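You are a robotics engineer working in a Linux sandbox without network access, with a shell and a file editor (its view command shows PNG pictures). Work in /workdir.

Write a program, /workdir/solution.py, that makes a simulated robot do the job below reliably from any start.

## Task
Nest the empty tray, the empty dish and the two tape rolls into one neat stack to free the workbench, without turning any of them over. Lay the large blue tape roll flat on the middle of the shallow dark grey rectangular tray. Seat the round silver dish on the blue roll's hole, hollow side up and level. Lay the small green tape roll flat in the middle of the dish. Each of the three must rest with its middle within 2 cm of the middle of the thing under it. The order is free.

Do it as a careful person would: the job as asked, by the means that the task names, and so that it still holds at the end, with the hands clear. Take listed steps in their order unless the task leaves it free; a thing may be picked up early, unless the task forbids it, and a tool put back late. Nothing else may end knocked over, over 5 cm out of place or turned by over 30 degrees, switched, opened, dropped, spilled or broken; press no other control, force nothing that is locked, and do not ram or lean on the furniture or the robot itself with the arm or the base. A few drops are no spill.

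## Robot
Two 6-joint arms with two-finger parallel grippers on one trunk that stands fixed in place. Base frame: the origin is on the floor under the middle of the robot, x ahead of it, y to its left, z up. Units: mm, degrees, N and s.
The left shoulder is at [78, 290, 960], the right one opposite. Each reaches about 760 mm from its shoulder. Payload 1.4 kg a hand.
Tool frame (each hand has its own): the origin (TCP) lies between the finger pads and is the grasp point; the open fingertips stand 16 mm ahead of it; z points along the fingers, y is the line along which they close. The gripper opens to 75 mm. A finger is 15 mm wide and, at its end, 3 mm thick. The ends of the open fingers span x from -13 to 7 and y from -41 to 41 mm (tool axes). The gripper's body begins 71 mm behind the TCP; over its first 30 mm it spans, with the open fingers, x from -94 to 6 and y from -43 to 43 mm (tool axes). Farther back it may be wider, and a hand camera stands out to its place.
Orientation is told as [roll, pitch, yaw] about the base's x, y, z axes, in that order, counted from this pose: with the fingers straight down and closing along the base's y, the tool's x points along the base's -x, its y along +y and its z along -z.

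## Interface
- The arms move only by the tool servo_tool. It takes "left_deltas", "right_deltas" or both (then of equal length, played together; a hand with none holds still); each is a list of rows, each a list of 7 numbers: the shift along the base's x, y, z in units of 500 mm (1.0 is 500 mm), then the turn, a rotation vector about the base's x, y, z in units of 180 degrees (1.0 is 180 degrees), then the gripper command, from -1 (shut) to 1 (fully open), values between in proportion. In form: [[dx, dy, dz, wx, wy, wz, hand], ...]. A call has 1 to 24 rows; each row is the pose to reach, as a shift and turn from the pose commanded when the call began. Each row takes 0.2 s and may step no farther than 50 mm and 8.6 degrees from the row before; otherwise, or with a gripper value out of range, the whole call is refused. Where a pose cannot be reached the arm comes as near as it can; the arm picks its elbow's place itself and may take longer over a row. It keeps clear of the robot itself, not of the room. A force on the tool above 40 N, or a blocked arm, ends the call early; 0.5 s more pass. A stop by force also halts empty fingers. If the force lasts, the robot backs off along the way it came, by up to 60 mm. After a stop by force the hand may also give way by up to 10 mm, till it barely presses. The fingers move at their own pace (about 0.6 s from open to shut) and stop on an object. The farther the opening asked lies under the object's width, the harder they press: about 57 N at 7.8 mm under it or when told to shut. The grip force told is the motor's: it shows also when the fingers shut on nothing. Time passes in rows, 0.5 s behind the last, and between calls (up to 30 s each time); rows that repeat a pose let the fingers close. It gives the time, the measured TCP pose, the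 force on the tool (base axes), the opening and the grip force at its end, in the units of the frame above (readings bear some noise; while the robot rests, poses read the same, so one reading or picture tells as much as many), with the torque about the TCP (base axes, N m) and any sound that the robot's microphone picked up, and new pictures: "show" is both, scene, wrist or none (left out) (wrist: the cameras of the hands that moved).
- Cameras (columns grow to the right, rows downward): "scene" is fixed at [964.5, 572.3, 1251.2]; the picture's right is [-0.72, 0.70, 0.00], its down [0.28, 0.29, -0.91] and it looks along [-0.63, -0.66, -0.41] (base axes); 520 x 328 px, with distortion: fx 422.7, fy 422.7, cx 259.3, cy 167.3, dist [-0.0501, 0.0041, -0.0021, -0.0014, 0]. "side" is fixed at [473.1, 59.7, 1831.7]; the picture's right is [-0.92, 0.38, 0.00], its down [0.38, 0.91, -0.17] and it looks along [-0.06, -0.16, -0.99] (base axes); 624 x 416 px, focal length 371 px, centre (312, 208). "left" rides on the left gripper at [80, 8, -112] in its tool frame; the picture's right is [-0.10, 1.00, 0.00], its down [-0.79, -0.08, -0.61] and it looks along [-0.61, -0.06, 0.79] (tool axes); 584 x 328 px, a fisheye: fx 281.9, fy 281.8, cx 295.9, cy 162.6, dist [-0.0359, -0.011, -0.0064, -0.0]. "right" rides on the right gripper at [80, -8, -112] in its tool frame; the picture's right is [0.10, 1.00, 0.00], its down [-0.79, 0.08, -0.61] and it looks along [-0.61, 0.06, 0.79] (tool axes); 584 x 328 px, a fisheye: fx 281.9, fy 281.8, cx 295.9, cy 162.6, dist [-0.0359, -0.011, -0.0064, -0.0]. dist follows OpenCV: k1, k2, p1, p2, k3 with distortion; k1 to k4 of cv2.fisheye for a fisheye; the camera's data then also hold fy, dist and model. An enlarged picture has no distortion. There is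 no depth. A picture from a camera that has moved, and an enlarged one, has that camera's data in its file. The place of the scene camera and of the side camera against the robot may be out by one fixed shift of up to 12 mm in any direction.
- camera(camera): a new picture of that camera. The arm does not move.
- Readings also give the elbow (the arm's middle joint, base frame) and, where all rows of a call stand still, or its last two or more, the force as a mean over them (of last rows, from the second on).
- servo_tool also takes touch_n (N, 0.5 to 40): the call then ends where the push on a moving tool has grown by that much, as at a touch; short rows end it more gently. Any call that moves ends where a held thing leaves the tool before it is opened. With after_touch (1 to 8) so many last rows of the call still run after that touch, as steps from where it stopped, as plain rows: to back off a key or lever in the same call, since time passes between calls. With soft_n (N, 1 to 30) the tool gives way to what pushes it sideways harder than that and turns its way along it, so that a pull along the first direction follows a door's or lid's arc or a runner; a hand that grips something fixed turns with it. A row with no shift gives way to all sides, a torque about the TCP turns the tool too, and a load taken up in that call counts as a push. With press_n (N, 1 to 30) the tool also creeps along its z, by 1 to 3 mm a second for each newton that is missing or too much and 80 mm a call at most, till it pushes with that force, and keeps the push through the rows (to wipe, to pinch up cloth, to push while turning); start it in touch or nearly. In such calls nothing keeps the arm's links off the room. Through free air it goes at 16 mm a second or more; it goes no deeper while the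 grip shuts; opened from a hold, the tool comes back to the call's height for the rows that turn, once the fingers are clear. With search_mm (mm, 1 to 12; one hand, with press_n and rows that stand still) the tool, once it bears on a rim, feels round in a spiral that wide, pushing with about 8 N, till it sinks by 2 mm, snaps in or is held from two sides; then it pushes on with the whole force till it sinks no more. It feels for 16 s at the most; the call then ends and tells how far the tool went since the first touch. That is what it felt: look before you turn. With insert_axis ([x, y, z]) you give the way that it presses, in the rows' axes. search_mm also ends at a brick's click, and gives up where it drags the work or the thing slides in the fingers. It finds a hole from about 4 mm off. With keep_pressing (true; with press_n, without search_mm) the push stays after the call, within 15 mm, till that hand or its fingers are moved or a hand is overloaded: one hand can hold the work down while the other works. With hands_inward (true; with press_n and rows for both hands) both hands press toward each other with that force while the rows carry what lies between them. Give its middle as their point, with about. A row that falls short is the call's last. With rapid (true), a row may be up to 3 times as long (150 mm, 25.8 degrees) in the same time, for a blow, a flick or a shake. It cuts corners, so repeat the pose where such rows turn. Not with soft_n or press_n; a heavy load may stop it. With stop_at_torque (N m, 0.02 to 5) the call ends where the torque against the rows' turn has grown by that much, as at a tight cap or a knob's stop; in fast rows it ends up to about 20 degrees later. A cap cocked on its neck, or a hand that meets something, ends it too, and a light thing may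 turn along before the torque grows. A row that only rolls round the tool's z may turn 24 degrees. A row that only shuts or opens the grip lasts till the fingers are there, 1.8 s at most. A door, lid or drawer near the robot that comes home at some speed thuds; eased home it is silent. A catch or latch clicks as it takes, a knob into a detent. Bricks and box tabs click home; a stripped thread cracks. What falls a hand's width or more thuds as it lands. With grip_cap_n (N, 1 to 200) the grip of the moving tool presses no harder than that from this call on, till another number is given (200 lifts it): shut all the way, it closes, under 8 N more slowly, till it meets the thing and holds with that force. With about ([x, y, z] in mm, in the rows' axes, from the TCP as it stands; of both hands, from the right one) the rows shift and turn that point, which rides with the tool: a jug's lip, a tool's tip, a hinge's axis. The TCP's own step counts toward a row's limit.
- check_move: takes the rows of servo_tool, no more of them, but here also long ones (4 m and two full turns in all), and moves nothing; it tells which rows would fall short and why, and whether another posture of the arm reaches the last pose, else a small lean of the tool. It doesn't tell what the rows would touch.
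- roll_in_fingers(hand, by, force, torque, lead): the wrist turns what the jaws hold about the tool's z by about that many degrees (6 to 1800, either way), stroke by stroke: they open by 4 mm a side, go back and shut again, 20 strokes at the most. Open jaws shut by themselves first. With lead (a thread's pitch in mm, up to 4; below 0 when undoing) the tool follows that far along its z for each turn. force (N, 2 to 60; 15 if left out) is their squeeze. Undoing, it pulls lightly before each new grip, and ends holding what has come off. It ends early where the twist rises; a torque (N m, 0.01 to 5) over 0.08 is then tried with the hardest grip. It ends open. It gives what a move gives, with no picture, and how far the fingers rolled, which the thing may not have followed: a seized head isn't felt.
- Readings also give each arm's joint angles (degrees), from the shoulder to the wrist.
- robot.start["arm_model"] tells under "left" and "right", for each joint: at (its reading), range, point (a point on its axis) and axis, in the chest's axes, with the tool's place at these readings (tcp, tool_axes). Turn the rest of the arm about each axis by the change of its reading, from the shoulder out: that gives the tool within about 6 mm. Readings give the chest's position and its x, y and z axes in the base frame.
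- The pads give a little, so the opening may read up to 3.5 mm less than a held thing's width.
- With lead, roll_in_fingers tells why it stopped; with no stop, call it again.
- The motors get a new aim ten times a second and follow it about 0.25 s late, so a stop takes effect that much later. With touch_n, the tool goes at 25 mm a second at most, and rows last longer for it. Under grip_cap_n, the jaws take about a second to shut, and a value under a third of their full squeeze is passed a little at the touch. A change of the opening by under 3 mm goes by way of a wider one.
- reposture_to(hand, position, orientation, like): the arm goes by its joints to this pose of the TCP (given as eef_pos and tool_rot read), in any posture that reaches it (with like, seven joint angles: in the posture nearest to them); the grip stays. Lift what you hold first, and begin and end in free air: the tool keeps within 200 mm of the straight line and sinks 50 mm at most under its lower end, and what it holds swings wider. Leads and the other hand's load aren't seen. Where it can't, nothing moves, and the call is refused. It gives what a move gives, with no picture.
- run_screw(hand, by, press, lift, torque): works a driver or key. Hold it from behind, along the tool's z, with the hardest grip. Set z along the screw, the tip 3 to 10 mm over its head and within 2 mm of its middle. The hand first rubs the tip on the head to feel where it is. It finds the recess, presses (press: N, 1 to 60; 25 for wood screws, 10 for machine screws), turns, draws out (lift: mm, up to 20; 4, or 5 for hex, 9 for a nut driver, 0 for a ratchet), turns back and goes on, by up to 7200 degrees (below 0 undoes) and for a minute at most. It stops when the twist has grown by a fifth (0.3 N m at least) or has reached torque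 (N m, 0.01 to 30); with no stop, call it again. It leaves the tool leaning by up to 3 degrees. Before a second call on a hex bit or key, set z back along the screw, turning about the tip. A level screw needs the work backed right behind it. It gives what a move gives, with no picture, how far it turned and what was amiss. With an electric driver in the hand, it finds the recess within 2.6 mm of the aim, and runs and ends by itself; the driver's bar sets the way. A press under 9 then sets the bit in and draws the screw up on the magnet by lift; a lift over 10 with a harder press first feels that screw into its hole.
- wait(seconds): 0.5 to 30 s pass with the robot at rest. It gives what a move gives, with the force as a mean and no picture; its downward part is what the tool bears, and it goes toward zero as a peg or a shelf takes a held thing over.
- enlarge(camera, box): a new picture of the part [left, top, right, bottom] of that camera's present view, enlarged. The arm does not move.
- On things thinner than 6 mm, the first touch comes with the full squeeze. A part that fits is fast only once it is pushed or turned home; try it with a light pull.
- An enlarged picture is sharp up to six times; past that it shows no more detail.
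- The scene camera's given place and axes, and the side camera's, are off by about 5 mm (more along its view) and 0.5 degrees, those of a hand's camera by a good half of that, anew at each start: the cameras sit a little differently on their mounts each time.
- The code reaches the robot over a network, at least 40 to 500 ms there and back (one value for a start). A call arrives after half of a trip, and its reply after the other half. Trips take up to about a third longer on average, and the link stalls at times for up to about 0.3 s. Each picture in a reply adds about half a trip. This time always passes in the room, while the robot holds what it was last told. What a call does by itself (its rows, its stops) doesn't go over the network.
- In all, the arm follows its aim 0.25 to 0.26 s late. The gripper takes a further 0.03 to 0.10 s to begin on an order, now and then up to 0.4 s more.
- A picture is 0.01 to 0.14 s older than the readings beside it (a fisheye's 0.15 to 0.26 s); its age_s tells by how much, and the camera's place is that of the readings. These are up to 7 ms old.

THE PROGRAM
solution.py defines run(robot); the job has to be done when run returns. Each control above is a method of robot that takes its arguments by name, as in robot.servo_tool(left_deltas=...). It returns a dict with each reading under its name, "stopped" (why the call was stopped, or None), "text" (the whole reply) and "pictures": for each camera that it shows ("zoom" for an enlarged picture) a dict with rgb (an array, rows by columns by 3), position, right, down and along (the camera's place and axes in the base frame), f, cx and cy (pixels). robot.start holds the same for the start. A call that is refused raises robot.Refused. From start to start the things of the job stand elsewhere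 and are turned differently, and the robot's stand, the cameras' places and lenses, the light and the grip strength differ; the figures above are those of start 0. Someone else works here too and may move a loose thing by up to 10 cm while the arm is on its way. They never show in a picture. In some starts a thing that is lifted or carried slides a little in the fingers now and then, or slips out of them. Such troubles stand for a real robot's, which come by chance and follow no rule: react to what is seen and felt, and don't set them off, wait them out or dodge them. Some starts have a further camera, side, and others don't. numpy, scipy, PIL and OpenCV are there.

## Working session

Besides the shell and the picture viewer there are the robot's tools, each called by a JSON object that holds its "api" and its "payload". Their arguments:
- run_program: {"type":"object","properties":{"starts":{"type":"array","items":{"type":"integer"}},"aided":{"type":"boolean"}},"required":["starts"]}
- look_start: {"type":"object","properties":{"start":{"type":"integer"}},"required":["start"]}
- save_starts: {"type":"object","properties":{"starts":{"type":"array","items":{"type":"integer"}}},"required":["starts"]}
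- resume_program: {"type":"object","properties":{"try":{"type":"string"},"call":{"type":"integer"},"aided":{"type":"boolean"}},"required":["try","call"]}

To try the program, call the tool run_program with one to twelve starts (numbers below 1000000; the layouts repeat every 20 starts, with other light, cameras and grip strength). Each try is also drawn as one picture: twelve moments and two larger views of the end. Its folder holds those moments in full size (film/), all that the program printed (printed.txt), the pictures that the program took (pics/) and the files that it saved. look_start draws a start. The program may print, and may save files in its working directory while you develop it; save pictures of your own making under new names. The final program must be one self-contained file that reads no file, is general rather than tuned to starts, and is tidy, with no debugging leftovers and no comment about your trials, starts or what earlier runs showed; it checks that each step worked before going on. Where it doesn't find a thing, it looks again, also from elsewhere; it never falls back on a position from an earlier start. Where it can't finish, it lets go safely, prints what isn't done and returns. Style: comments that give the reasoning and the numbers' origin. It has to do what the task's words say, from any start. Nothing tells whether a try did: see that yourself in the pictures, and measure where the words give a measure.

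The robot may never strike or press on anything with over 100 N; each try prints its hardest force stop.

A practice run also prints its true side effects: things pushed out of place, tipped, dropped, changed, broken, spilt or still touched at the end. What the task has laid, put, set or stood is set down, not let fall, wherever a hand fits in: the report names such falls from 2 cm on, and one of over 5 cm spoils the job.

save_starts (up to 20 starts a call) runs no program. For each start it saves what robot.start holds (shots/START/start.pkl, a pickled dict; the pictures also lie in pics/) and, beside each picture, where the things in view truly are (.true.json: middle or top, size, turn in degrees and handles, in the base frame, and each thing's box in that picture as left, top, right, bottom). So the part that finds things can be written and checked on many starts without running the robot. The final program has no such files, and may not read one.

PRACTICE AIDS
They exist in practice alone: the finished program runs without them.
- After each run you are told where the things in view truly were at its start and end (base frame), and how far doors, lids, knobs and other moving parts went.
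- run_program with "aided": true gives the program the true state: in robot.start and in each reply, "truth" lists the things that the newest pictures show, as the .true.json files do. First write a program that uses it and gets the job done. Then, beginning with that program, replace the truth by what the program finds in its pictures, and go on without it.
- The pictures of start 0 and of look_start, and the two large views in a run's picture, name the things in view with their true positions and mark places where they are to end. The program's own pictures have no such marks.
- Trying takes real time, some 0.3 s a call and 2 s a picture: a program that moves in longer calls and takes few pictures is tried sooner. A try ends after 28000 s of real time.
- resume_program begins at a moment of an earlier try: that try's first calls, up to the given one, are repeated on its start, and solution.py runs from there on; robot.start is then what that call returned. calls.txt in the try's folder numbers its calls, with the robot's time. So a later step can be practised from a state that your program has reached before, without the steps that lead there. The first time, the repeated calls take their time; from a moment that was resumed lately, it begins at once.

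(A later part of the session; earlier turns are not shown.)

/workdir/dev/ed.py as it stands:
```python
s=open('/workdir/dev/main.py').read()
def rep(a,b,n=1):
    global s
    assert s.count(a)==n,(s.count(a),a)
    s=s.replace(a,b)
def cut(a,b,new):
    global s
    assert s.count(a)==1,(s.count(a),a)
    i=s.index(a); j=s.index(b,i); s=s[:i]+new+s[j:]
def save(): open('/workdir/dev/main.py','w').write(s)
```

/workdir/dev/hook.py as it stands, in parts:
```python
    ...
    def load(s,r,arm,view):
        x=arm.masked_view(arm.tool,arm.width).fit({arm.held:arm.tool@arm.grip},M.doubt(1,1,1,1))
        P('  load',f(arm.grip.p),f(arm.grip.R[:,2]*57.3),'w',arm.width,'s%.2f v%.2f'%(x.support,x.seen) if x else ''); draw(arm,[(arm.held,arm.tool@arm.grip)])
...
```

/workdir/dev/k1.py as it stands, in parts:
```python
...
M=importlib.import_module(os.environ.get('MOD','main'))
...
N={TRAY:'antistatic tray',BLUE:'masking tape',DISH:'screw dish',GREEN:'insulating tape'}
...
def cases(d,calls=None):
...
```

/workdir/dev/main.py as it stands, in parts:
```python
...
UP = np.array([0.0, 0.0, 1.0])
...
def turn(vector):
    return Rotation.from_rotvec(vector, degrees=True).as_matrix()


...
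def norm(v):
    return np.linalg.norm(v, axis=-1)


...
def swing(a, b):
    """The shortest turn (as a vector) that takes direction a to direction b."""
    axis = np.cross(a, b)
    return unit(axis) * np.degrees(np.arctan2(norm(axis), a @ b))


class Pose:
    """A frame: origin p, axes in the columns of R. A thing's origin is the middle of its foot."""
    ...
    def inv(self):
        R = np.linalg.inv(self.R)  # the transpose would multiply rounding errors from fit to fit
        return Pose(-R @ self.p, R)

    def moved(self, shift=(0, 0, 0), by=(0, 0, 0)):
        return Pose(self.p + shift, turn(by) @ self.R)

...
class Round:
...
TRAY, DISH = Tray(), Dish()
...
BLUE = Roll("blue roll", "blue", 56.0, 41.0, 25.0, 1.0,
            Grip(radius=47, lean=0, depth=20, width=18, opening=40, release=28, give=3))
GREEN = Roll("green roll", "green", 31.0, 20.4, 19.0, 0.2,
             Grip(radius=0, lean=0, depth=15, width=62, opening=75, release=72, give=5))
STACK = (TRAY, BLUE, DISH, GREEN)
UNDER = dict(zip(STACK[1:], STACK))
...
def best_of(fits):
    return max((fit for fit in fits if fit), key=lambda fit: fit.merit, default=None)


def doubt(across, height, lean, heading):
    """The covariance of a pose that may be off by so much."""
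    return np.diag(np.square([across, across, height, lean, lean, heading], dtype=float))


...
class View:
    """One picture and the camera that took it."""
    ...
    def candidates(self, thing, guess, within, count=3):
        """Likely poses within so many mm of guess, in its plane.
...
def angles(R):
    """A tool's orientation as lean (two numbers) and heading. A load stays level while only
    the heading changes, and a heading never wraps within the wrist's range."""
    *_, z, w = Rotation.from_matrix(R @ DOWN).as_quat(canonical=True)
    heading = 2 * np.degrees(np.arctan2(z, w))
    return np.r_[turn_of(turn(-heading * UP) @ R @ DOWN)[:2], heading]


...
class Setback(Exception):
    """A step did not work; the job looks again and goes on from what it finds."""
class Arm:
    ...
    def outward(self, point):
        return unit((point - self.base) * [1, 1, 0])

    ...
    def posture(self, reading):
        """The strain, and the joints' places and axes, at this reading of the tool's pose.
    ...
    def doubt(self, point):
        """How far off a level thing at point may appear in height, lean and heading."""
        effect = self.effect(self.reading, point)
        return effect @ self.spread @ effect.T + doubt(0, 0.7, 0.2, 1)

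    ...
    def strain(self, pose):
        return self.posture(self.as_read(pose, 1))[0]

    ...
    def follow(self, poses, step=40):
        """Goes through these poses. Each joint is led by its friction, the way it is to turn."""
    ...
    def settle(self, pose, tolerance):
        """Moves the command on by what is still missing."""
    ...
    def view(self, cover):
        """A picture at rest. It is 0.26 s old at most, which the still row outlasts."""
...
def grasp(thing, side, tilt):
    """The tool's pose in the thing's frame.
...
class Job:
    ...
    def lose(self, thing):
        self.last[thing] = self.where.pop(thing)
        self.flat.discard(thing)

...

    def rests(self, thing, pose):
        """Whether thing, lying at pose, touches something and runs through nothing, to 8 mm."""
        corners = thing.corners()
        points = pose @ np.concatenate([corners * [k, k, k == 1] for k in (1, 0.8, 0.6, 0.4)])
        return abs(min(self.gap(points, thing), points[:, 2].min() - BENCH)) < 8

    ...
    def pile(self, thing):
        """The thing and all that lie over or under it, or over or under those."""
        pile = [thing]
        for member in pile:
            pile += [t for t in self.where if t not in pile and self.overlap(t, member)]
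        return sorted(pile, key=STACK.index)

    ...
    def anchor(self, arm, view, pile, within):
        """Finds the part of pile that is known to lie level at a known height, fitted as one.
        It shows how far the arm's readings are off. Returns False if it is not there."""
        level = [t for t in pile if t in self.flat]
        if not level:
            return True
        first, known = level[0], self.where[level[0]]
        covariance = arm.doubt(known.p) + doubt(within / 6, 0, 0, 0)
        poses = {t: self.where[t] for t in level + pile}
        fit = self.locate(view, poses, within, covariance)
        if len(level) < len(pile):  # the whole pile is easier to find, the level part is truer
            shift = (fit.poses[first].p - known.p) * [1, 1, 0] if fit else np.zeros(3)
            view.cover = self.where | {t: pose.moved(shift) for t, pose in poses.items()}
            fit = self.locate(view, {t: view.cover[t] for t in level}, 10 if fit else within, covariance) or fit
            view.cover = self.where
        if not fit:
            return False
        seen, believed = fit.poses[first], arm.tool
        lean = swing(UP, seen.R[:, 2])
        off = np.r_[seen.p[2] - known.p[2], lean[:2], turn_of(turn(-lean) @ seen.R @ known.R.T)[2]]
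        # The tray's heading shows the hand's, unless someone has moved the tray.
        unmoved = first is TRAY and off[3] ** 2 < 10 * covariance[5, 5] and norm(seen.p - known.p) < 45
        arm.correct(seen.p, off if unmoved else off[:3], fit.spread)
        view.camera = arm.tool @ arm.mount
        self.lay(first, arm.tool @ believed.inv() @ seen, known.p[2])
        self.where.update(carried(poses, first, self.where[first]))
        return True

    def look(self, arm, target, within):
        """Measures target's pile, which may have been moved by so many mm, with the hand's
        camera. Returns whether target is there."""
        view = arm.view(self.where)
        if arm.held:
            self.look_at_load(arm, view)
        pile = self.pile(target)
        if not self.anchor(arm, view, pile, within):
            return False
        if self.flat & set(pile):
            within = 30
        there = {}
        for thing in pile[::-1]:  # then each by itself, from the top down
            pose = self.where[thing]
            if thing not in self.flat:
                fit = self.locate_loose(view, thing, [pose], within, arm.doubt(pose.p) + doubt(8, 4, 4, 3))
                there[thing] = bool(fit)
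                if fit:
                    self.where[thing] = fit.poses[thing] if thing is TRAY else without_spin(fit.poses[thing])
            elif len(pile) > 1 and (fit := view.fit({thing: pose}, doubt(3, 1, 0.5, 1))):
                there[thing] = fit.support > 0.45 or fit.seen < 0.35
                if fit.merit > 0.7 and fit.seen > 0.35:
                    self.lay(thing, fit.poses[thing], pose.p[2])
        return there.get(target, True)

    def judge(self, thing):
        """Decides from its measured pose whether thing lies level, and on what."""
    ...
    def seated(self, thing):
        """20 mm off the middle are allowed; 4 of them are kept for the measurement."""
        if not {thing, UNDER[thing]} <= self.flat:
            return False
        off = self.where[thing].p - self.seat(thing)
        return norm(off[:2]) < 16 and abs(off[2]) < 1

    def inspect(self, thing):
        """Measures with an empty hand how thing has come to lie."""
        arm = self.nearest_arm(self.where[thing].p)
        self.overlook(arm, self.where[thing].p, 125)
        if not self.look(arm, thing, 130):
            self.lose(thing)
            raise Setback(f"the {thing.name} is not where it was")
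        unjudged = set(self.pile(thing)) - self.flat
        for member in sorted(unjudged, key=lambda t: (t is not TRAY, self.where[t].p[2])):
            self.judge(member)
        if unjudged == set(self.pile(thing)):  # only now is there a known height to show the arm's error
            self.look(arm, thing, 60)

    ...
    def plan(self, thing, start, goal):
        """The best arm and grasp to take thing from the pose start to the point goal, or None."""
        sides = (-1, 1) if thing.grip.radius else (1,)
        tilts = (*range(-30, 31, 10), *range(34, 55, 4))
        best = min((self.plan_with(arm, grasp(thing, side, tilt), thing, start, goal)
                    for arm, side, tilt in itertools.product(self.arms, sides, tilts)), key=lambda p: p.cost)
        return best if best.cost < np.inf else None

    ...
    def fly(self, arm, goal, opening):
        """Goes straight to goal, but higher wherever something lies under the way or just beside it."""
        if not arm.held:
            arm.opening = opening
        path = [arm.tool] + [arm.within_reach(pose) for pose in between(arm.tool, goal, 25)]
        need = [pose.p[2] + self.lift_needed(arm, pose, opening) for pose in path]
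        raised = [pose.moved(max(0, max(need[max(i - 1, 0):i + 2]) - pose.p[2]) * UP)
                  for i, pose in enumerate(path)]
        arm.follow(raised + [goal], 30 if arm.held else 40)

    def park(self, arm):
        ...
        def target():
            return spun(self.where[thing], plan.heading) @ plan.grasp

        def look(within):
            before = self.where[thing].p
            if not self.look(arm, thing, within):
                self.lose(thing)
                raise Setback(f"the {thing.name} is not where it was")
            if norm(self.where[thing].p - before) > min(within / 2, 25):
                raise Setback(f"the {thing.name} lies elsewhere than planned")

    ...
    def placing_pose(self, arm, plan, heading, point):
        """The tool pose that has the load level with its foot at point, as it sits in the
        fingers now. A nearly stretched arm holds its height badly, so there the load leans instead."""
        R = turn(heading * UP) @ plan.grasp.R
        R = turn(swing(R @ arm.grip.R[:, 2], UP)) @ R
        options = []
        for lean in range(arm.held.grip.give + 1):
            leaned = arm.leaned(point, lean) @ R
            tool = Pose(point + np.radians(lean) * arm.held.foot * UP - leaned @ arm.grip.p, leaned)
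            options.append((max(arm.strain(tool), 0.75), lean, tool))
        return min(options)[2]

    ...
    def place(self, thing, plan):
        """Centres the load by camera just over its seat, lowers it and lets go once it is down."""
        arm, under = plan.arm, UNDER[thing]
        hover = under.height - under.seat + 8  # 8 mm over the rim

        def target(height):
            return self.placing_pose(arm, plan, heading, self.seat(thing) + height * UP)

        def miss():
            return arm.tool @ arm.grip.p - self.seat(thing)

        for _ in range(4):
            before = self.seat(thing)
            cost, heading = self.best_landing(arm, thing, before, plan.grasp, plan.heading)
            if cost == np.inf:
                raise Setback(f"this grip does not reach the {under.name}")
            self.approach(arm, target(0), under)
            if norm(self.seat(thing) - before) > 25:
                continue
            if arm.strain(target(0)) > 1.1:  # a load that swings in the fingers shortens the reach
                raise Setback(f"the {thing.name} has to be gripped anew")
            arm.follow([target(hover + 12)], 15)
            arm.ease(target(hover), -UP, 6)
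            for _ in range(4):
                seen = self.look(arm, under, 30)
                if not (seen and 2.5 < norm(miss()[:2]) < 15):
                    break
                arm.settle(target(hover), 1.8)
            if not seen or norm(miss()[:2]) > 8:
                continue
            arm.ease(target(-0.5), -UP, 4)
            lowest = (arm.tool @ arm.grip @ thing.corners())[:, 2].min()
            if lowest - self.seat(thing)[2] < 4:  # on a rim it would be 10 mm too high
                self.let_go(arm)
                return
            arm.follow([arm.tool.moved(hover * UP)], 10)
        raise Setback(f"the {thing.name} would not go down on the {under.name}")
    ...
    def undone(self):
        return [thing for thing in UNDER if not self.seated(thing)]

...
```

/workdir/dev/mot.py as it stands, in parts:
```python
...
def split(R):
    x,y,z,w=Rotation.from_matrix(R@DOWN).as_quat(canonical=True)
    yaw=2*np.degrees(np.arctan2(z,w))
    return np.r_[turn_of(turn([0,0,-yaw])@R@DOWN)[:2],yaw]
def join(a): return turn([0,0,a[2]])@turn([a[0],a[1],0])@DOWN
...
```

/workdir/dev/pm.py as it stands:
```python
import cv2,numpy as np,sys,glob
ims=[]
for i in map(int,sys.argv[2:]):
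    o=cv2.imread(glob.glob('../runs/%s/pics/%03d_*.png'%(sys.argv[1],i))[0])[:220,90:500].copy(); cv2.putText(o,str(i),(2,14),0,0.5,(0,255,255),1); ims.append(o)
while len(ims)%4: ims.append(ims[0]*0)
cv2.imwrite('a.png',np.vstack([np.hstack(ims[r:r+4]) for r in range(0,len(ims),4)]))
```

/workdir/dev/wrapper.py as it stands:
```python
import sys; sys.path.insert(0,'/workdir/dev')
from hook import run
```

View /workdir/runs/029_start2212/pics/286_left.png

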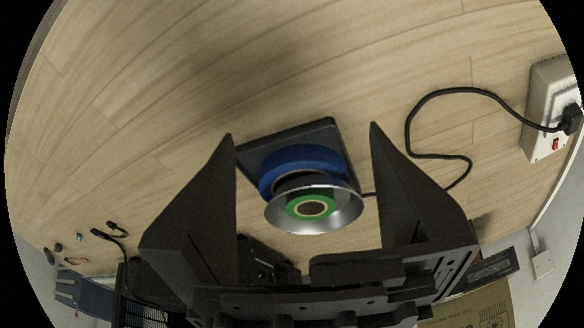

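```bash
cd /workdir/dev; cp main.py main_v11b.py
cat > e1.py <<'EOF'
from ed import *
rep('''            elif len(pile) > 1 and (fit := view.fit({thing: pose}, doubt(3, 1, 0.5, 1))):
''','''            elif len(pile) > 1 and (fit := self.locate_level(view, thing)):
''')
rep('''    def rests(self, thing, pose):
''','''    def locate_level(self, view, thing):
        """The fit of one level layer of a pile, which may have been pushed aside on the next."""
        pose = self.where[thing]
        fit = view.fit({thing: pose}, doubt(3, 1, 0.5, 1))
        if not fit or fit.support > 0.75 or fit.seen < 0.35:
            return fit
        pushed = best_of(view.fit({thing: pose.moved(by * way)}, doubt(6, 1, 0.5, 1))
                         for by, way in itertools.product((10, 22), Round.out[::9]))
        return pushed if pushed and pushed.merit > max(fit.merit + 0.1, 0.7) else fit

    def rests(self, thing, pose):
''')
save()
EOF
python3 e1.py
cat > k9.py <<'EOF'
# perturb the believed place of the dish (and green) in last looks
from k1 import *
from multiprocessing import Pool
def one(d):
    out=[]
    snaps=pickle.load(open(d+'/snaps.pkl','rb'))
    if not snaps: return out
    call=snaps[-1]['call']
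    for s,j,a,rep in cases(d,{call}):
        if s['target']!='green roll' or s['held'] or 'dish' not in s['flat']: continue
        tr={x['name']:np.array(x['centre'][:2]) for x in rep.get('truth',[]) if 'centre' in x}
        if not all(n in tr for n in N.values()): continue
        w0=dict(j.where); f0=set(j.flat); o0,P0=a.offsets,a.spread
        for by,way in [(0,UP)]+list(itertools.product((12,20),Round.out[::18])):
            j.where=dict(w0); j.flat=set(f0); a.offsets,a.spread=o0,P0
            for t in (DISH,): j.where[t]=w0[t].moved(by*way)
            ok=j.look(a,GREEN,130)
            e=[norm((j.where[t].p-j.where[UNDER[t]].p)[:2]-(tr[N[t]]-tr[N[UNDER[t]]])) for t in UNDER]
            out.append((d[8:],call,by,way.round(),ok,*e))
    return out
if __name__=='__main__':
    D=sum(Pool(2).map(one,sys.argv[1:]),[])
    pickle.dump(D,open('k9_%s.pkl'%M.__name__,'wb'))
    for by in (0,12,20):
        E=np.array([r[5:] for r in D if r[2]==by]); print(M.__name__,by,len(E),'notok',sum(not r[4] for r in D if r[2]==by),'median',np.median(E,0).round(1),'max',E.max(0).round(1),'>8:',(E>8).sum(0))
EOF
ls -d ../runs/02[3-8]*/ | wc -l
D=$(for d in ../runs/02[3-8]*; do [ -f $d/snaps.pkl ] && echo $d; done | head -60); echo $D | wc -w
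time MOD=main_v11b python3 k9.py $D; time MOD=main python3 k9.py $D
```

```text
22
22
main_v11b 0 22 notok 0 median [0.8 0.8 1.5] max [1.4 1.5 2.7] >8: [0 0 0]
main_v11b 12 88 notok 0 median [ 0.8 11.9  4.8] max [ 1.5 14.1 14.2] >8: [ 0 83 43]
main_v11b 20 88 notok 0 median [ 0.8 19.9 19.8] max [ 3.2 21.8 22.6] >8: [ 0 88 61]
Still running in the background as job /tmp/bash_jobs.1000/2afc283cb144 (pid 8978).
real	5m25.991s
user	9m21.831s
sys	0m1.465s
```

```bash
cat /tmp/bash_jobs.1000/2afc283cb144/stdout; cd /workdir/dev; python3 - <<'EOF'
import pickle,numpy as np
D=pickle.load(open('k9_main.pkl','rb'))
for r in D:
    if max(r[5:])>6: print(r[0],r[1],r[2],r[3][:2],r[4],np.round(r[5:],1))
EOF
```

```text
22
22
main_v11b 0 22 notok 0 median [0.8 0.8 1.5] max [1.4 1.5 2.7] >8: [0 0 0]
main_v11b 12 88 notok 0 median [ 0.8 11.9  4.8] max [ 1.5 14.1 14.2] >8: [ 0 83 43]
main_v11b 20 88 notok 0 median [ 0.8 19.9 19.8] max [ 3.2 21.8 22.6] >8: [ 0 88 61]
main 0 22 notok 0 median [0.8 0.8 1.5] max [17.2  1.5  2.7] >8: [1 0 0]
main 12 88 notok 0 median [ 0.9 11.5  2.3] max [12.9 14.1 14.2] >8: [ 8 58 19]
main 20 88 notok 0 median [ 0.8 10.4  2.1] max [20.9 21.8 22.2] >8: [ 8 44 17]
025_start202 143 12 [1. 0.] True [ 1.4 13.1  1.3]
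025_start202 143 12 [0. 1.] True [ 1.4 11.5  1.6]
025_start202 143 12 [-1.  0.] True [ 1.3 11.   1.5]
025_start202 143 12 [-0. -1.] True [ 1.4 12.6  1.4]
025_start202 143 20 [1. 0.] True [ 1.4 21.1  1.3]
025_start202 143 20 [-0. -1.] True [ 3.2 21.8  1.4]
025_start205 120 12 [1. 0.] True [ 0.1 11.3  1.1]
025_start205 120 12 [0. 1.] True [ 0.2 11.8  1.3]
025_start205 120 12 [-1.  0.] True [ 0.1 12.9  1.3]
025_start205 120 12 [-0. -1.] True [ 0.2 12.7  1. ]
025_start205 120 20 [1. 0.] True [ 0.1 19.4  1.2]
025_start205 120 20 [0. 1.] True [ 0.1 19.4  1.3]
025_start205 120 20 [-1.  0.] True [ 0.1 20.7  1.4]
025_start205 120 20 [-0. -1.] True [ 0.3 20.7  1.3]
025_start208 116 12 [1. 0.] True [ 1.  11.4  1.3]
025_start208 116 12 [0. 1.] True [ 1.  12.1  1.2]
025_start208 116 12 [-1.  0.] True [ 1.1 12.4  1.8]
025_start208 116 12 [-0. -1.] True [ 1.1 11.7  1.6]
025_start208 116 20 [1. 0.] True [ 1.1 19.4  1.3]
025_start208 116 20 [0. 1.] True [ 1.  20.   1.1]
025_start208 116 20 [-0. -1.] True [ 1.1 19.9  1.4]
025_start209 149 12 [-1.  0.] True [ 1.  11.8  3.6]
025_start209 149 20 [-1.  0.] True [ 0.8 19.9  2.7]
025_start212 304 12 [0. 1.] True [ 1.1 11.4 12.9]
025_start212 304 12 [-1.  0.] True [ 0.7 12.5  3.9]
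025_start212 304 12 [-0. -1.] True [12.   1.2  3.1]
025_start212 304 20 [0. 1.] True [ 1.  19.5 20.8]
025_start212 304 20 [-1.  0.] True [16.7  1.4  3.6]
025_start212 304 20 [-0. -1.] True [16.8  1.7  3.2]
025_start215 131 12 [1. 0.] True [ 0.2 12.2  0.8]
025_start215 131 12 [0. 1.] True [ 0.5 12.1  0.8]
025_start215 131 12 [-1.  0.] True [ 0.1 11.8  1. ]
025_start215 131 12 [-0. -1.] True [ 0.7 11.6  1.1]
025_start215 131 20 [1. 0.] True [ 0.3 19.7  0.7]
025_start215 131 20 [0. 1.] True [ 0.9 20.2  0.8]
025_start215 131 20 [-1.  0.] True [ 0.5 19.6  1. ]
025_start215 131 20 [-0. -1.] True [ 1.3 19.5  1. ]
026_start12 135 0 [0. 0.] True [17.2  0.3  1.1]
026_start12 135 12 [-1.  0.] True [ 1.  11.9  3.5]
026_start12 135 20 [1. 0.] True [16.8  0.1  1.2]
026_start12 135 20 [0. 1.] True [16.8  1.1  3.2]
026_start12 135 20 [-1.  0.] True [16.8  0.6  1.6]
026_start212 129 12 [-1.  0.] True [ 0.1 12.1  3.7]
026_start212 129 12 [-0. -1.] True [ 0.6 12.4 12.6]
026_start232 124 12 [1. 0.] True [ 0.7 12.2 10.6]
026_start232 124 12 [0. 1.] True [ 0.9 11.5 12.6]
026_start232 124 12 [-1.  0.] True [10.4 12.2  4.8]
026_start232 124 12 [-0. -1.] True [ 0.8 12.3 11.8]
026_start232 124 20 [1. 0.] True [ 0.7 20.2 18.6]
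026_start232 124 20 [0. 1.] True [ 0.7 19.6 20.5]
026_start232 124 20 [-1.  0.] True [ 0.7 19.8 21.9]
026_start232 124 20 [-0. -1.] True [ 0.7 20.4 19.8]
026_start252 125 12 [0. 1.] True [11.6 11.7 13.1]
026_start252 125 12 [-1.  0.] True [ 1.  11.  12.8]
026_start252 125 12 [-0. -1.] True [ 1.  12.3 11.1]
026_start252 125 20 [0. 1.] True [ 1.  19.8 21. ]
026_start272 143 12 [-1.  0.] True [12.   0.4  4.8]
026_start272 143 20 [-1.  0.] True [ 1.  18.7 21.9]
026_start272 143 20 [-0. -1.] True [ 1.  20.5 19.5]
026_start32 198 12 [-1.  0.] True [ 1.5 14.1  3.3]
026_start32 198 12 [-0. -1.] True [ 0.8 11.7 11.6]
026_start32 198 20 [-0. -1.] True [ 0.8 19.8 19.7]
026_start52 135 12 [1. 0.] True [11.9  1.3  2.8]
026_start52 135 12 [0. 1.] True [ 1.  12.3 13.8]
026_start52 135 12 [-1.  0.] True [ 1.  11.3 14.2]
026_start52 135 12 [-0. -1.] True [ 1.  11.7 10.7]
026_start52 135 20 [0. 1.] True [ 1.  20.2 21.8]
026_start52 135 20 [-1.  0.] True [ 1.  19.3 22.2]
026_start52 135 20 [-0. -1.] True [11.8 19.8 18.7]
026_start72 134 12 [1. 0.] True [ 0.7 13.2 12.7]
026_start72 134 12 [0. 1.] True [ 1.2 11.3 12.1]
026_start72 134 12 [-1.  0.] True [ 0.7 10.8 11.6]
026_start72 134 12 [-0. -1.] True [ 1.1 12.8 12.1]
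026_start72 134 20 [1. 0.] True [ 0.7 21.2 20.6]
026_start72 134 20 [0. 1.] True [ 1.1 19.3 20.1]
026_start72 134 20 [-1.  0.] True [ 0.8 18.8 19.7]
026_start72 134 20 [-0. -1.] True [ 0.7 20.4 20.1]
027_start212 158 12 [1. 0.] True [ 0.5 11.1 11.9]
027_start212 158 12 [-1.  0.] True [ 1.2 12.9  4.9]
027_start25 104 12 [1. 0.] True [ 0.9 12.1  1.2]
027_start25 104 12 [0. 1.] True [ 1.  11.2  1.4]
027_start25 104 12 [-1.  0.] True [ 1.  11.9  1.5]
027_start25 104 12 [-0. -1.] True [ 1.1 12.9  1.3]
027_start25 104 20 [1. 0.] True [ 0.9 20.   1.4]
027_start25 104 20 [0. 1.] True [ 1.  19.1  1.5]
027_start25 104 20 [-1.  0.] True [ 1.1 20.   1.6]
027_start25 104 20 [-0. -1.] True [ 1.3 21.   1.3]
027_start35 376 12 [1. 0.] True [ 0.1 12.2  0.5]
027_start35 376 12 [0. 1.] True [12.9 11.5  0.4]
027_start35 376 12 [-1.  0.] True [11.5 11.8  0.7]
027_start35 376 12 [-0. -1.] True [ 0.5 12.2  0.7]
027_start35 376 20 [1. 0.] True [ 0.2 20.1  0.5]
027_start35 376 20 [0. 1.] True [ 0.4 19.6  0.4]
027_start35 376 20 [-1.  0.] True [19.3 19.9  0.7]
027_start35 376 20 [-0. -1.] True [ 0.8 20.1  0.7]
028_start201 115 12 [-1.  0.] True [12.  12.5  0.7]
028_start201 115 12 [-0. -1.] True [ 0.5 10.8  1.3]
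028_start201 115 20 [-1.  0.] True [20.9 20.9  0.4]
028_start213 105 12 [1. 0.] True [ 0.4 11.8 10.8]
028_start213 105 12 [-1.  0.] True [ 0.3 12.1  2.9]
028_start213 105 20 [-0. -1.] True [ 0.4 19.2 19.9]
028_start230 168 12 [1. 0.] True [ 0.5 13.2 12.4]
028_start230 168 12 [-1.  0.] True [ 0.6 11.   2.7]
028_start35 112 12 [1. 0.] True [ 1.1 12.3  0.3]
028_start35 112 12 [0. 1.] True [ 1.1 12.1  0.4]
028_start35 112 12 [-1.  0.] True [ 1.1 11.7  0.3]
028_start35 112 12 [-0. -1.] True [ 1.1 11.7  0.3]
028_start35 112 20 [1. 0.] True [ 1.1 20.3  0.4]
028_start35 112 20 [0. 1.] True [ 1.1 20.3  0.3]
028_start35 112 20 [-1.  0.] True [ 1.1 19.8  0.3]
028_start35 112 20 [-0. -1.] True [ 1.1 19.7  0.4]
```

```bash
cd /workdir/dev; cp main_v11b.py main.py
cat > k10.py <<'EOF'
# last looks: the dish measured by itself after anchoring on tray+blue
from k1 import *
from multiprocessing import Pool
def one(d):
    out=[]
    snaps=pickle.load(open(d+'/snaps.pkl','rb'))
    if not snaps: return out
    call=snaps[-1]['call']
    for s,j,a,rep in cases(d,{call}):
        if s['target']!='green roll' or s['held'] or 'dish' not in s['flat']: continue
        tr={x['name']:np.array(x['centre'][:2]) for x in rep.get('truth',[]) if 'centre' in x}
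        if not all(n in tr for n in N.values()): continue
        j.flat.discard(DISH)
        j.look(a,GREEN,130)
        v=a.view(j.where); p=j.where[DISH]
        true=j.where[BLUE].p[:2]+tr[N[DISH]]-tr[N[BLUE]]
        t=Pose([*true,811])
        f=v.fit({DISH:t},doubt(3,1,0.5,1))
        txt='%s loose e%.1f z%.1f t%.1f | true %d/%d e%.1f |'%(d[8:],norm(p.p[:2]-true),p.p[2]-811,p.tilt,f.support*100,f.seen*100,norm(f.poses[DISH].p[:2]-true))
        W=[]
        for by,way in itertools.product((10,16,22,30),Round.out[::9]):
            g=v.fit({DISH:t.moved(by*way)},doubt(6,1,0.5,1))
            W.append((norm(g.poses[DISH].p[:2]-true),g.support))
        W=np.array(W)
        txt+=' wrong max %d'%(100*W[W[:,0]>5,1].max())+' caught '+str((W[:,0]<3).reshape(4,8).sum(1))
        c=list(v.candidates(DISH,t.moved([12,12,0]),40))
        txt+=' cand '+' '.join('%.0f'%norm(x.p[:2]-true) for x in c)
        out.append(txt)
    return out
if __name__=='__main__':
    for x in Pool(2).imap(one,sys.argv[1:]):
        for l in x: print(l,flush=True)
EOF
D=$(for d in ../runs/02[3-8]*; do [ -f $d/snaps.pkl ] && echo $d; done | head -60); time python3 k10.py $D
```

```text
025_start202 loose e1.0 z2.2 t0.6 | true 80/86 e0.6 | wrong max 30 caught [4 0 0 0] cand 3
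025_start205 loose e1.9 z3.2 t0.2 | true 80/88 e1.1 | wrong max 23 caught [5 0 0 0] cand 3
025_start208 loose e0.7 z1.9 t1.0 | true 62/84 e0.7 | wrong max 22 caught [7 0 0 0] cand 3 12
025_start209 loose e1.5 z1.0 t1.2 | true 77/68 e1.0 | wrong max 23 caught [7 2 0 0] cand 0
025_start212 loose e1.2 z-1.8 t0.4 | true 69/67 e0.7 | wrong max 38 caught [7 2 0 0] cand 3 7
025_start215 loose e1.0 z2.8 t1.3 | true 59/94 e1.0 | wrong max 26 caught [5 0 0 0] cand 2
026_start12 loose e1.4 z-1.9 t0.2 | true 75/53 e0.7 | wrong max 31 caught [7 1 0 0] cand 2 8
026_start212 loose e1.1 z-2.2 t0.5 | true 73/64 e1.0 | wrong max 24 caught [8 4 0 0] cand 3 7
026_start232 loose e1.0 z-3.4 t0.4 | true 55/59 e1.8 | wrong max 26 caught [6 0 0 0] cand 3 7
026_start252 loose e1.9 z-2.0 t0.4 | true 73/58 e0.9 | wrong max 27 caught [7 1 0 0] cand 3 7
026_start272 loose e1.8 z-1.9 t0.2 | true 67/54 e1.0 | wrong max 53 caught [8 1 0 0] cand 3 7
026_start32 loose e1.0 z-2.3 t0.4 | true 68/61 e1.1 | wrong max 26 caught [8 3 0 0] cand 3 7
026_start52 loose e2.3 z-2.7 t0.6 | true 57/57 e1.5 | wrong max 36 caught [7 2 0 0] cand 3 7
026_start72 loose e1.2 z-3.1 t0.4 | true 62/54 e1.7 | wrong max 41 caught [7 0 0 0] cand 3 7
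027_start212 loose e0.8 z-2.2 t0.1 | true 72/67 e1.3 | wrong max 25 caught [7 2 0 0] cand 3 7
027_start25 loose e0.5 z1.0 t1.0 | true 80/83 e0.1 | wrong max 27 caught [6 1 0 0] cand 0 11
027_start32 loose e1.5 z-2.0 t0.3 | true 83/59 e0.8 | wrong max 28 caught [6 3 1 0] cand 3 7
027_start35 loose e1.0 z2.5 t0.4 | true 85/79 e0.5 | wrong max 26 caught [7 0 0 0] cand 2
028_start201 loose e1.0 z0.4 t0.4 | true 87/73 e0.9 | wrong max 27 caught [7 0 0 0] cand 2
028_start213 loose e0.9 z0.3 t0.4 | true 78/67 e1.0 | wrong max 33 caught [5 1 0 0] cand 0 10
028_start230 loose e1.3 z-1.4 t0.3 | true 73/73 e1.3 | wrong max 29 caught [7 3 0 0] cand 2
028_start35 loose e0.8 z1.3 t0.7 | true 92/79 e0.6 | wrong max 30 caught [7 0 0 0] cand 0
real	0m37.350s
user	0m59.738s
sys	0m1.193s
```

```bash
cd /workdir/dev; cat > k9.py <<'EOF'
# perturb the believed place of the dish (and green) in last looks
from k1 import *
from multiprocessing import Pool
LOOSE=int(os.environ.get('LOOSE',0))
def one(d):
    out=[]
    snaps=pickle.load(open(d+'/snaps.pkl','rb'))
    if not snaps: return out
    call=snaps[-1]['call']
    for s,j,a,rep in cases(d,{call}):
        if s['target']!='green roll' or s['held'] or 'dish' not in s['flat']: continue
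        tr={x['name']:np.array(x['centre'][:2]) for x in rep.get('truth',[]) if 'centre' in x}
        if not all(n in tr for n in N.values()): continue
        w0=dict(j.where); f0=set(j.flat); o0,P0=a.offsets,a.spread
        for i,(by,way) in enumerate([(0,UP)]+list(itertools.product((20,),Round.out[call%18::18]))):
            j.where=dict(w0); j.flat=set(f0); a.offsets,a.spread=o0,P0
            if LOOSE: j.flat.discard(DISH)
            for t in ((DISH,),(DISH,GREEN))[(i+call)%2]: j.where[t]=w0[t].moved(by*way)
            ok=j.look(a,GREEN,130)
            e=[norm((j.where[t].p-j.where[UNDER[t]].p)[:2]-(tr[N[t]]-tr[N[UNDER[t]]])) for t in UNDER]
            out.append((d[8:],call,by,way.round(1),ok,*e))
    return out
if __name__=='__main__':
    D=sum(Pool(2).map(one,sys.argv[1:],1),[])
    for by in (0,20):
        E=np.array([r[5:] for r in D if r[2]==by]); print(M.__name__,by,len(E),'notok',sum(not r[4] for r in D if r[2]==by),'median',np.median(E,0).round(1),'max',E.max(0).round(1),'>8:',(E>8).sum(0))
    for r in D:
        if max(r[5:])>6: print(r[0],r[1],r[2],r[3][:2],r[4],np.round(r[5:],1))
EOF
D=$(for d in ../runs/02[3-8]*; do [ -f $d/snaps.pkl ] && echo $d; done | head -60); time LOOSE=1 python3 k9.py $D
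```

```text
main 0 22 notok 0 median [0.8 1.1 1.1] max [1.4 2.3 2.7] >8: [0 0 0]
main 20 88 notok 0 median [0.8 1.5 1.1] max [ 5.5 20.8  4.4] >8: [0 8 0]
025_start202 143 20 [-1.   0.1] True [ 1.3 19.3  1.7]
025_start202 143 20 [ 1.  -0.1] True [ 1.4 20.8  1.7]
025_start205 120 20 [0.5 0.9] True [ 1.4 19.6  1.5]
025_start208 116 20 [-0.8 -0.6] True [ 1.2 20.5  1.1]
026_start272 143 20 [-1.   0.1] True [ 0.9 12.6  2.1]
026_start32 198 20 [-1.  0.] True [ 0.9 19.8  2. ]
027_start25 104 20 [0.3 0.9] True [ 1.  20.2  1.6]
027_start25 104 20 [-0.3 -0.9] True [ 1.3 19.9  1.6]
real	3m42.684s
user	6m12.635s
sys	0m1.459s
```

```bash
cd /workdir/dev; cat > e2.py <<'EOF'
from ed import *
rep('''{t: view.cover[t] for t in level}, 10 if fit else within''','''{t: view.cover[t] for t in level}, 25 if fit else within''')
rep('''        if not self.look(arm, thing, 130):
            self.lose(thing)
            raise Setback(f"the {thing.name} is not where it was")
        unjudged = set(self.pile(thing)) - self.flat
        for member in sorted(unjudged, key=lambda t: (t is not TRAY, self.where[t].p[2])):
            self.judge(member)
''','''        if DISH in self.pile(thing) and self.seated(DISH):
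            self.flat.discard(DISH)  # no rim keeps it in place, so it may have been pushed aside
        there = self.look(arm, thing, 130)
        unjudged = set(self.pile(thing)) - self.flat
        for member in sorted(unjudged, key=lambda t: (t is not TRAY, self.where[t].p[2] + t.seat / 2)):
            self.judge(member)
        if not there:
            self.lose(thing)
            raise Setback(f"the {thing.name} is not where it was")
''')
save()
EOF
python3 e2.py
D=$(for d in ../runs/02[3-8]*; do [ -f $d/snaps.pkl ] && echo $d; done | head -60); time LOOSE=1 python3 k9.py $D
```

```text
main 0 22 notok 0 median [0.8 1.1 1.1] max [1.4 2.3 2.7] >8: [0 0 0]
main 20 88 notok 0 median [0.8 1.5 1.1] max [ 5.5 20.8  4.3] >8: [0 5 0]
025_start202 143 20 [-1.   0.1] True [ 1.3 19.3  1.7]
025_start202 143 20 [ 1.  -0.1] True [ 1.4 20.8  1.7]
025_start205 120 20 [0.5 0.9] True [ 1.4 19.6  1.5]
027_start25 104 20 [0.3 0.9] True [ 1.  20.2  1.6]
027_start25 104 20 [-0.3 -0.9] True [ 1.3 19.9  1.6]
real	3m41.622s
user	6m30.493s
sys	0m1.521s
```

```bash
cd /workdir/runs/029_start2212; cat pics/286_left.json; tail -5 calls.txt | cut -c1-300; ls pics | grep png | tr '\n' ' '; sed -n 150,215p calls.txt | cut -c1-110 | head -10
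```

```text
{"position": [428.5, 149.8, 999.3], "right": [0.3991, 0.9168, 0.0154], "down": [0.5491, -0.2524, 0.7967], "along": [0.7343, -0.3096, -0.6042], "f": 281.9, "cx": 295.9, "cy": 162.6, "fy": 281.8, "dist": [-0.0359, -0.011, -0.0064, -0.0], "model": "fisheye", "age_s": 0.213}248 369.4 s servo_tool
249 370.8 s servo_tool
250 373.5 s servo_tool
251 374.3 s servo_tool
252 381.9 s servo_tool
000_left.png 000_right.png 000_scene.png 000_side.png 004_left.png 009_right.png 013_right.png 017_right.png 024_right.png 027_right.png 046_right.png 047_right.png 053_left.png 057_left.png 059_left.png 060_left.png 063_left.png 067_left.png 070_left.png 075_left.png 079_left.png 081_left.png 086_left.png 099_left.png 102_left.png 106_left.png 111_left.png 114_left.png 117_left.png 121_left.png 130_left.png 133_left.png 137_left.png 141_left.png 145_left.png 147_left.png 153_left.png 158_left.png 163_left.png 169_left.png 176_left.png 182_left.png 187_left.png 191_left.png 196_left.png 198_left.png 203_left.png 219_left.png 220_left.png 223_left.png 227_left.png 231_left.png 234_left.png 240_left.png 242_left.png 243_left.png 245_left.png 249_left.png 253_left.png 258_left.png 262_left.png 264_left.png 269_left.png 272_left.png 286_left.png 150 227.4 s servo_tool
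151 229.8 s servo_tool
152 230.6 s servo_tool
153 231.5 s servo_tool
154 232.3 s servo_tool
155 233.1 s servo_tool
156 235.7 s servo_tool
157 236.8 s servo_tool
158 237.7 s servo_tool
159 238.5 s servo_tool
```

```bash
cd /workdir/dev; cat > k11.py <<'EOF'
from k1 import *
import json
d='../runs/030_start2212'
log=pickle.load(open(d+'/log.pkl','rb'))
for s,j,a,rep in cases(d,{159}):
    nominal=a.reading.inv()@View(a.picture).camera
    pic=json.load(open('../runs/029_start2212/pics/286_left.json')); pic['rgb']=cv2.imread('../runs/029_start2212/pics/286_left.png')[:,:,::-1].copy()
    rep['pictures']['left']=pic; a.picture=pic
    a.reading=View(pic).camera@nominal.inv()
    j.overlook=lambda *x:None; j.nearest_arm=lambda p:a
    j.inspect(GREEN)
    for t in STACK: print(t.name,j.where[t].p.round(1),t in j.flat)
    print([t.name for t in j.undone()], norm((j.where[DISH].p-j.where[BLUE].p)[:2]))
EOF
python3 k11.py; MOD=main_v11b python3 k11.py
```

```text
tray [692.7  30.5 780. ] True
blue roll [693.3  31.8 786. ] True
dish [714.9  34.2 811. ] True
green roll [703.2  34.5 817. ] True
['dish'] 21.66305962457266
tray [690.8  31.7 780. ] True
blue roll [691.5  33.2 786. ] True
dish [695.3  34.1 811. ] True
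green roll [700.3  36.2 817. ] True
[] 3.9259235766065648
```

```bash
cd /workdir/dev; cat > k12.py <<'EOF'
from k1 import *
import json
d='../runs/030_start2212'
for s,j,a,rep in cases(d,{159}):
    nominal=a.reading.inv()@View(a.picture).camera
    for f in sorted(glob.glob('../runs/029_start2212/pics/*_left.json')):
        n=int(f.split('/')[-1][:3])
        if n<140: continue
        pic=json.load(open(f))
        cam=Pose(pic['position'],np.array([pic[k] for k in ('right','down','along')]).T)
        r=cam@nominal.inv()
        print(n,r.p.round(1),angles(r.R).round(1),'%.2f'%a.posture(r)[0])
EOF
python3 k12.py; python3 pm.py 029_start2212 147 153 158 163 176 187 191 196 198 203 219 220
```

```text
141 [433.1  39.3 802.3] [ -5.1 -50.7   3.9] 0.00
145 [433.9  39.  825.8] [ -5.5 -50.8   4. ] 0.00
147 [688.9  33.  885. ] [ -4.9 -55.2 -20.5] 0.80
153 [686.5  36.2 867.5] [ -3.3 -49.6 -20.7] 1.02
158 [688.6  33.7 892.3] [ -4.  -51.6 -20.6] 1.03
163 [688.3  33.7 880.6] [ -3.7 -51.  -20.9] 1.02
169 [686.   33.6 875.8] [ -3.6 -50.3 -20.7] 1.01
176 [589.9 -12.  855.3] [ -3.9 -51.  -20.5] 0.00
182 [685.1  33.  876.2] [ -3.8 -50.3 -20.8] 1.01
187 [691.2  34.9 885.6] [ -4.  -51.9 -21. ] 1.02
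191 [601.6  -5.4 853.4] [ -3.9 -51.2 -20.5] 0.00
196 [690.7  33.  885.5] [ -3.7 -52.3 -21.4] 1.00
198 [585.8 -10.  860.9] [ -3.9 -52.2 -21.4] 0.00
203 [690.8  33.6 870.4] [ -3.3 -51.9 -21.9] 0.97
219 [437.6  37.8 908.8] [ -2.  -13.6 -32.3] 0.27
220 [437.6  37.8 908.9] [ -2.  -13.6 -32.3] 0.27
223 [418.1  48.6 847.6] [ -5.6 -50.5   2.6] 0.00
227 [434.2  36.5 824.2] [ -4.8 -50.4   2.8] 0.00
231 [435.1  35.6 802.2] [ -5.4 -50.6   2.8] 0.00
234 [436.   36.1 822.7] [ -5.1 -50.7   2.6] 0.00
240 [476.6  83.  971.1] [ -1.9 -13.7 -24.7] 0.86
242 [494.8  46.5 904.9] [ -1.9 -13.3 -27.8] 0.91
243 [494.8  46.5 904.9] [ -1.9 -13.3 -27.8] 0.91
245 [484.7  43.6 846.1] [ -5.2 -50.5   2.7] 0.00
249 [535.   54.9 846.2] [ -5.  -50.9   2.9] 0.00
253 [554.   47.  824.4] [ -4.6 -51.1   2.7] 0.00
258 [552.7  45.9 800.3] [ -5.1 -51.1   3. ] 0.00
262 [552.3  47.5 820.8] [ -4.6 -50.7   3. ] 0.00
264 [693.1  37.9 884.4] [ -5.1 -60.6 -13.3] 0.53
269 [706.   38.8 869.4] [ -5.  -59.8 -11.6] 0.73
272 [695.8  37.  870.4] [ -5.3 -57.3 -11.4] 0.72
286 [526.3 107.7 913. ] [ -0.6 -15.2 -18.1] 0.85
```

View /workdir/dev/a.png

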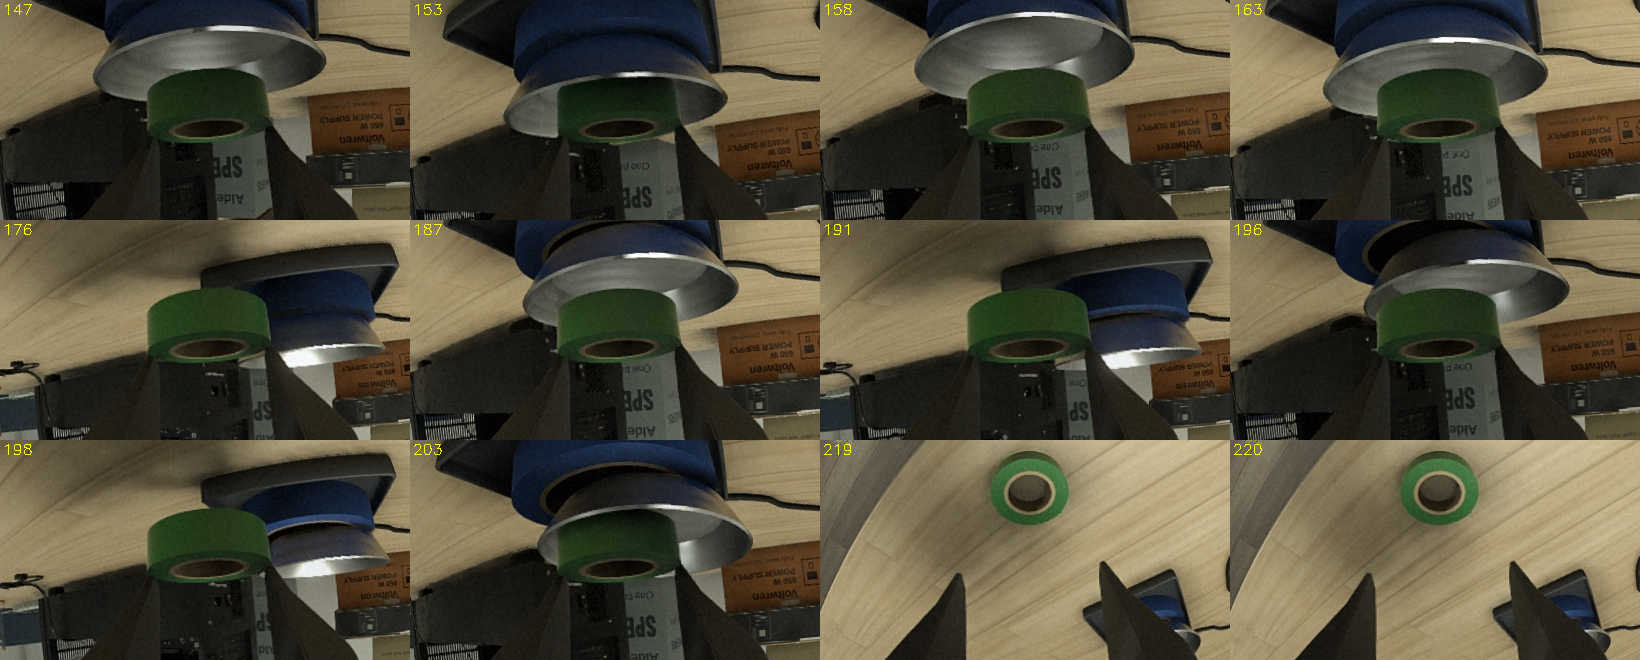

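```bash
cd /workdir/dev; cat > e3.py <<'EOF'
from ed import *
rep('''        arm.follow(raised + [goal], 30 if arm.held else 40)
''','''        if arm.held:  # step by step, since in one run the loaded arm sinks by up to 20 mm
            for pose in raised:
                arm.settle(pose, 8)
        else:
            arm.follow(raised + [goal])
''')
rep('''        R = turn(heading * UP) @ plan.grasp.R
        R = turn(swing(R @ arm.grip.R[:, 2], UP)) @ R
        options = []
        for lean in range(arm.held.grip.give + 1):
            leaned = arm.leaned(point, lean) @ R
''','''        R, give = turn(heading * UP) @ plan.grasp.R, arm.held.grip.give
        level = swing(R @ arm.grip.R[:, 2], UP)
        # Levelling a load that has swung in the fingers may cost reach, so it may keep some of that lean.
        swung = np.clip(level @ np.cross(UP, arm.outward(point)), 0, give)
        options = []
        for lean in range(give + round(swung) + 1):
            leaned = arm.leaned(point, lean) @ turn(level) @ R
''')
rep('''            if arm.strain(target(0)) > 1.1:  # a load that swings in the fingers shortens the reach
''','''            if arm.strain(target(0)) > 1:
''')
rep('''        hover = under.height - under.seat + 8  # 8 mm over the rim
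''','''        hover = under.height - under.seat + 8  # 8 mm over the rim
        slack = 2.5 if under is TRAY else 5  # only the tray is a tight fit
''')
rep('''                if not (seen and 2.5 < norm(miss()[:2]) < 15):
                    break
                arm.settle(target(hover), 1.8)
''','''                if not (seen and slack < norm(miss()[:2]) < 15):
                    break
                arm.settle(target(hover), 0.7 * slack)
''')
save()
EOF
python3 e3.py; awk 'length>112' main.py; python3 -c "
import main as M, numpy as np
print(type(round(np.clip(2.3,0,5))))"; cp wrapper.py ../solution.py; ls noside drop fool blind 2>&1 | head -4
```

```text
<class 'int'>
ls: cannot access 'noside': No such file or directory
ls: cannot access 'drop': No such file or directory
ls: cannot access 'fool': No such file or directory
ls: cannot access 'blind': No such file or directory
```

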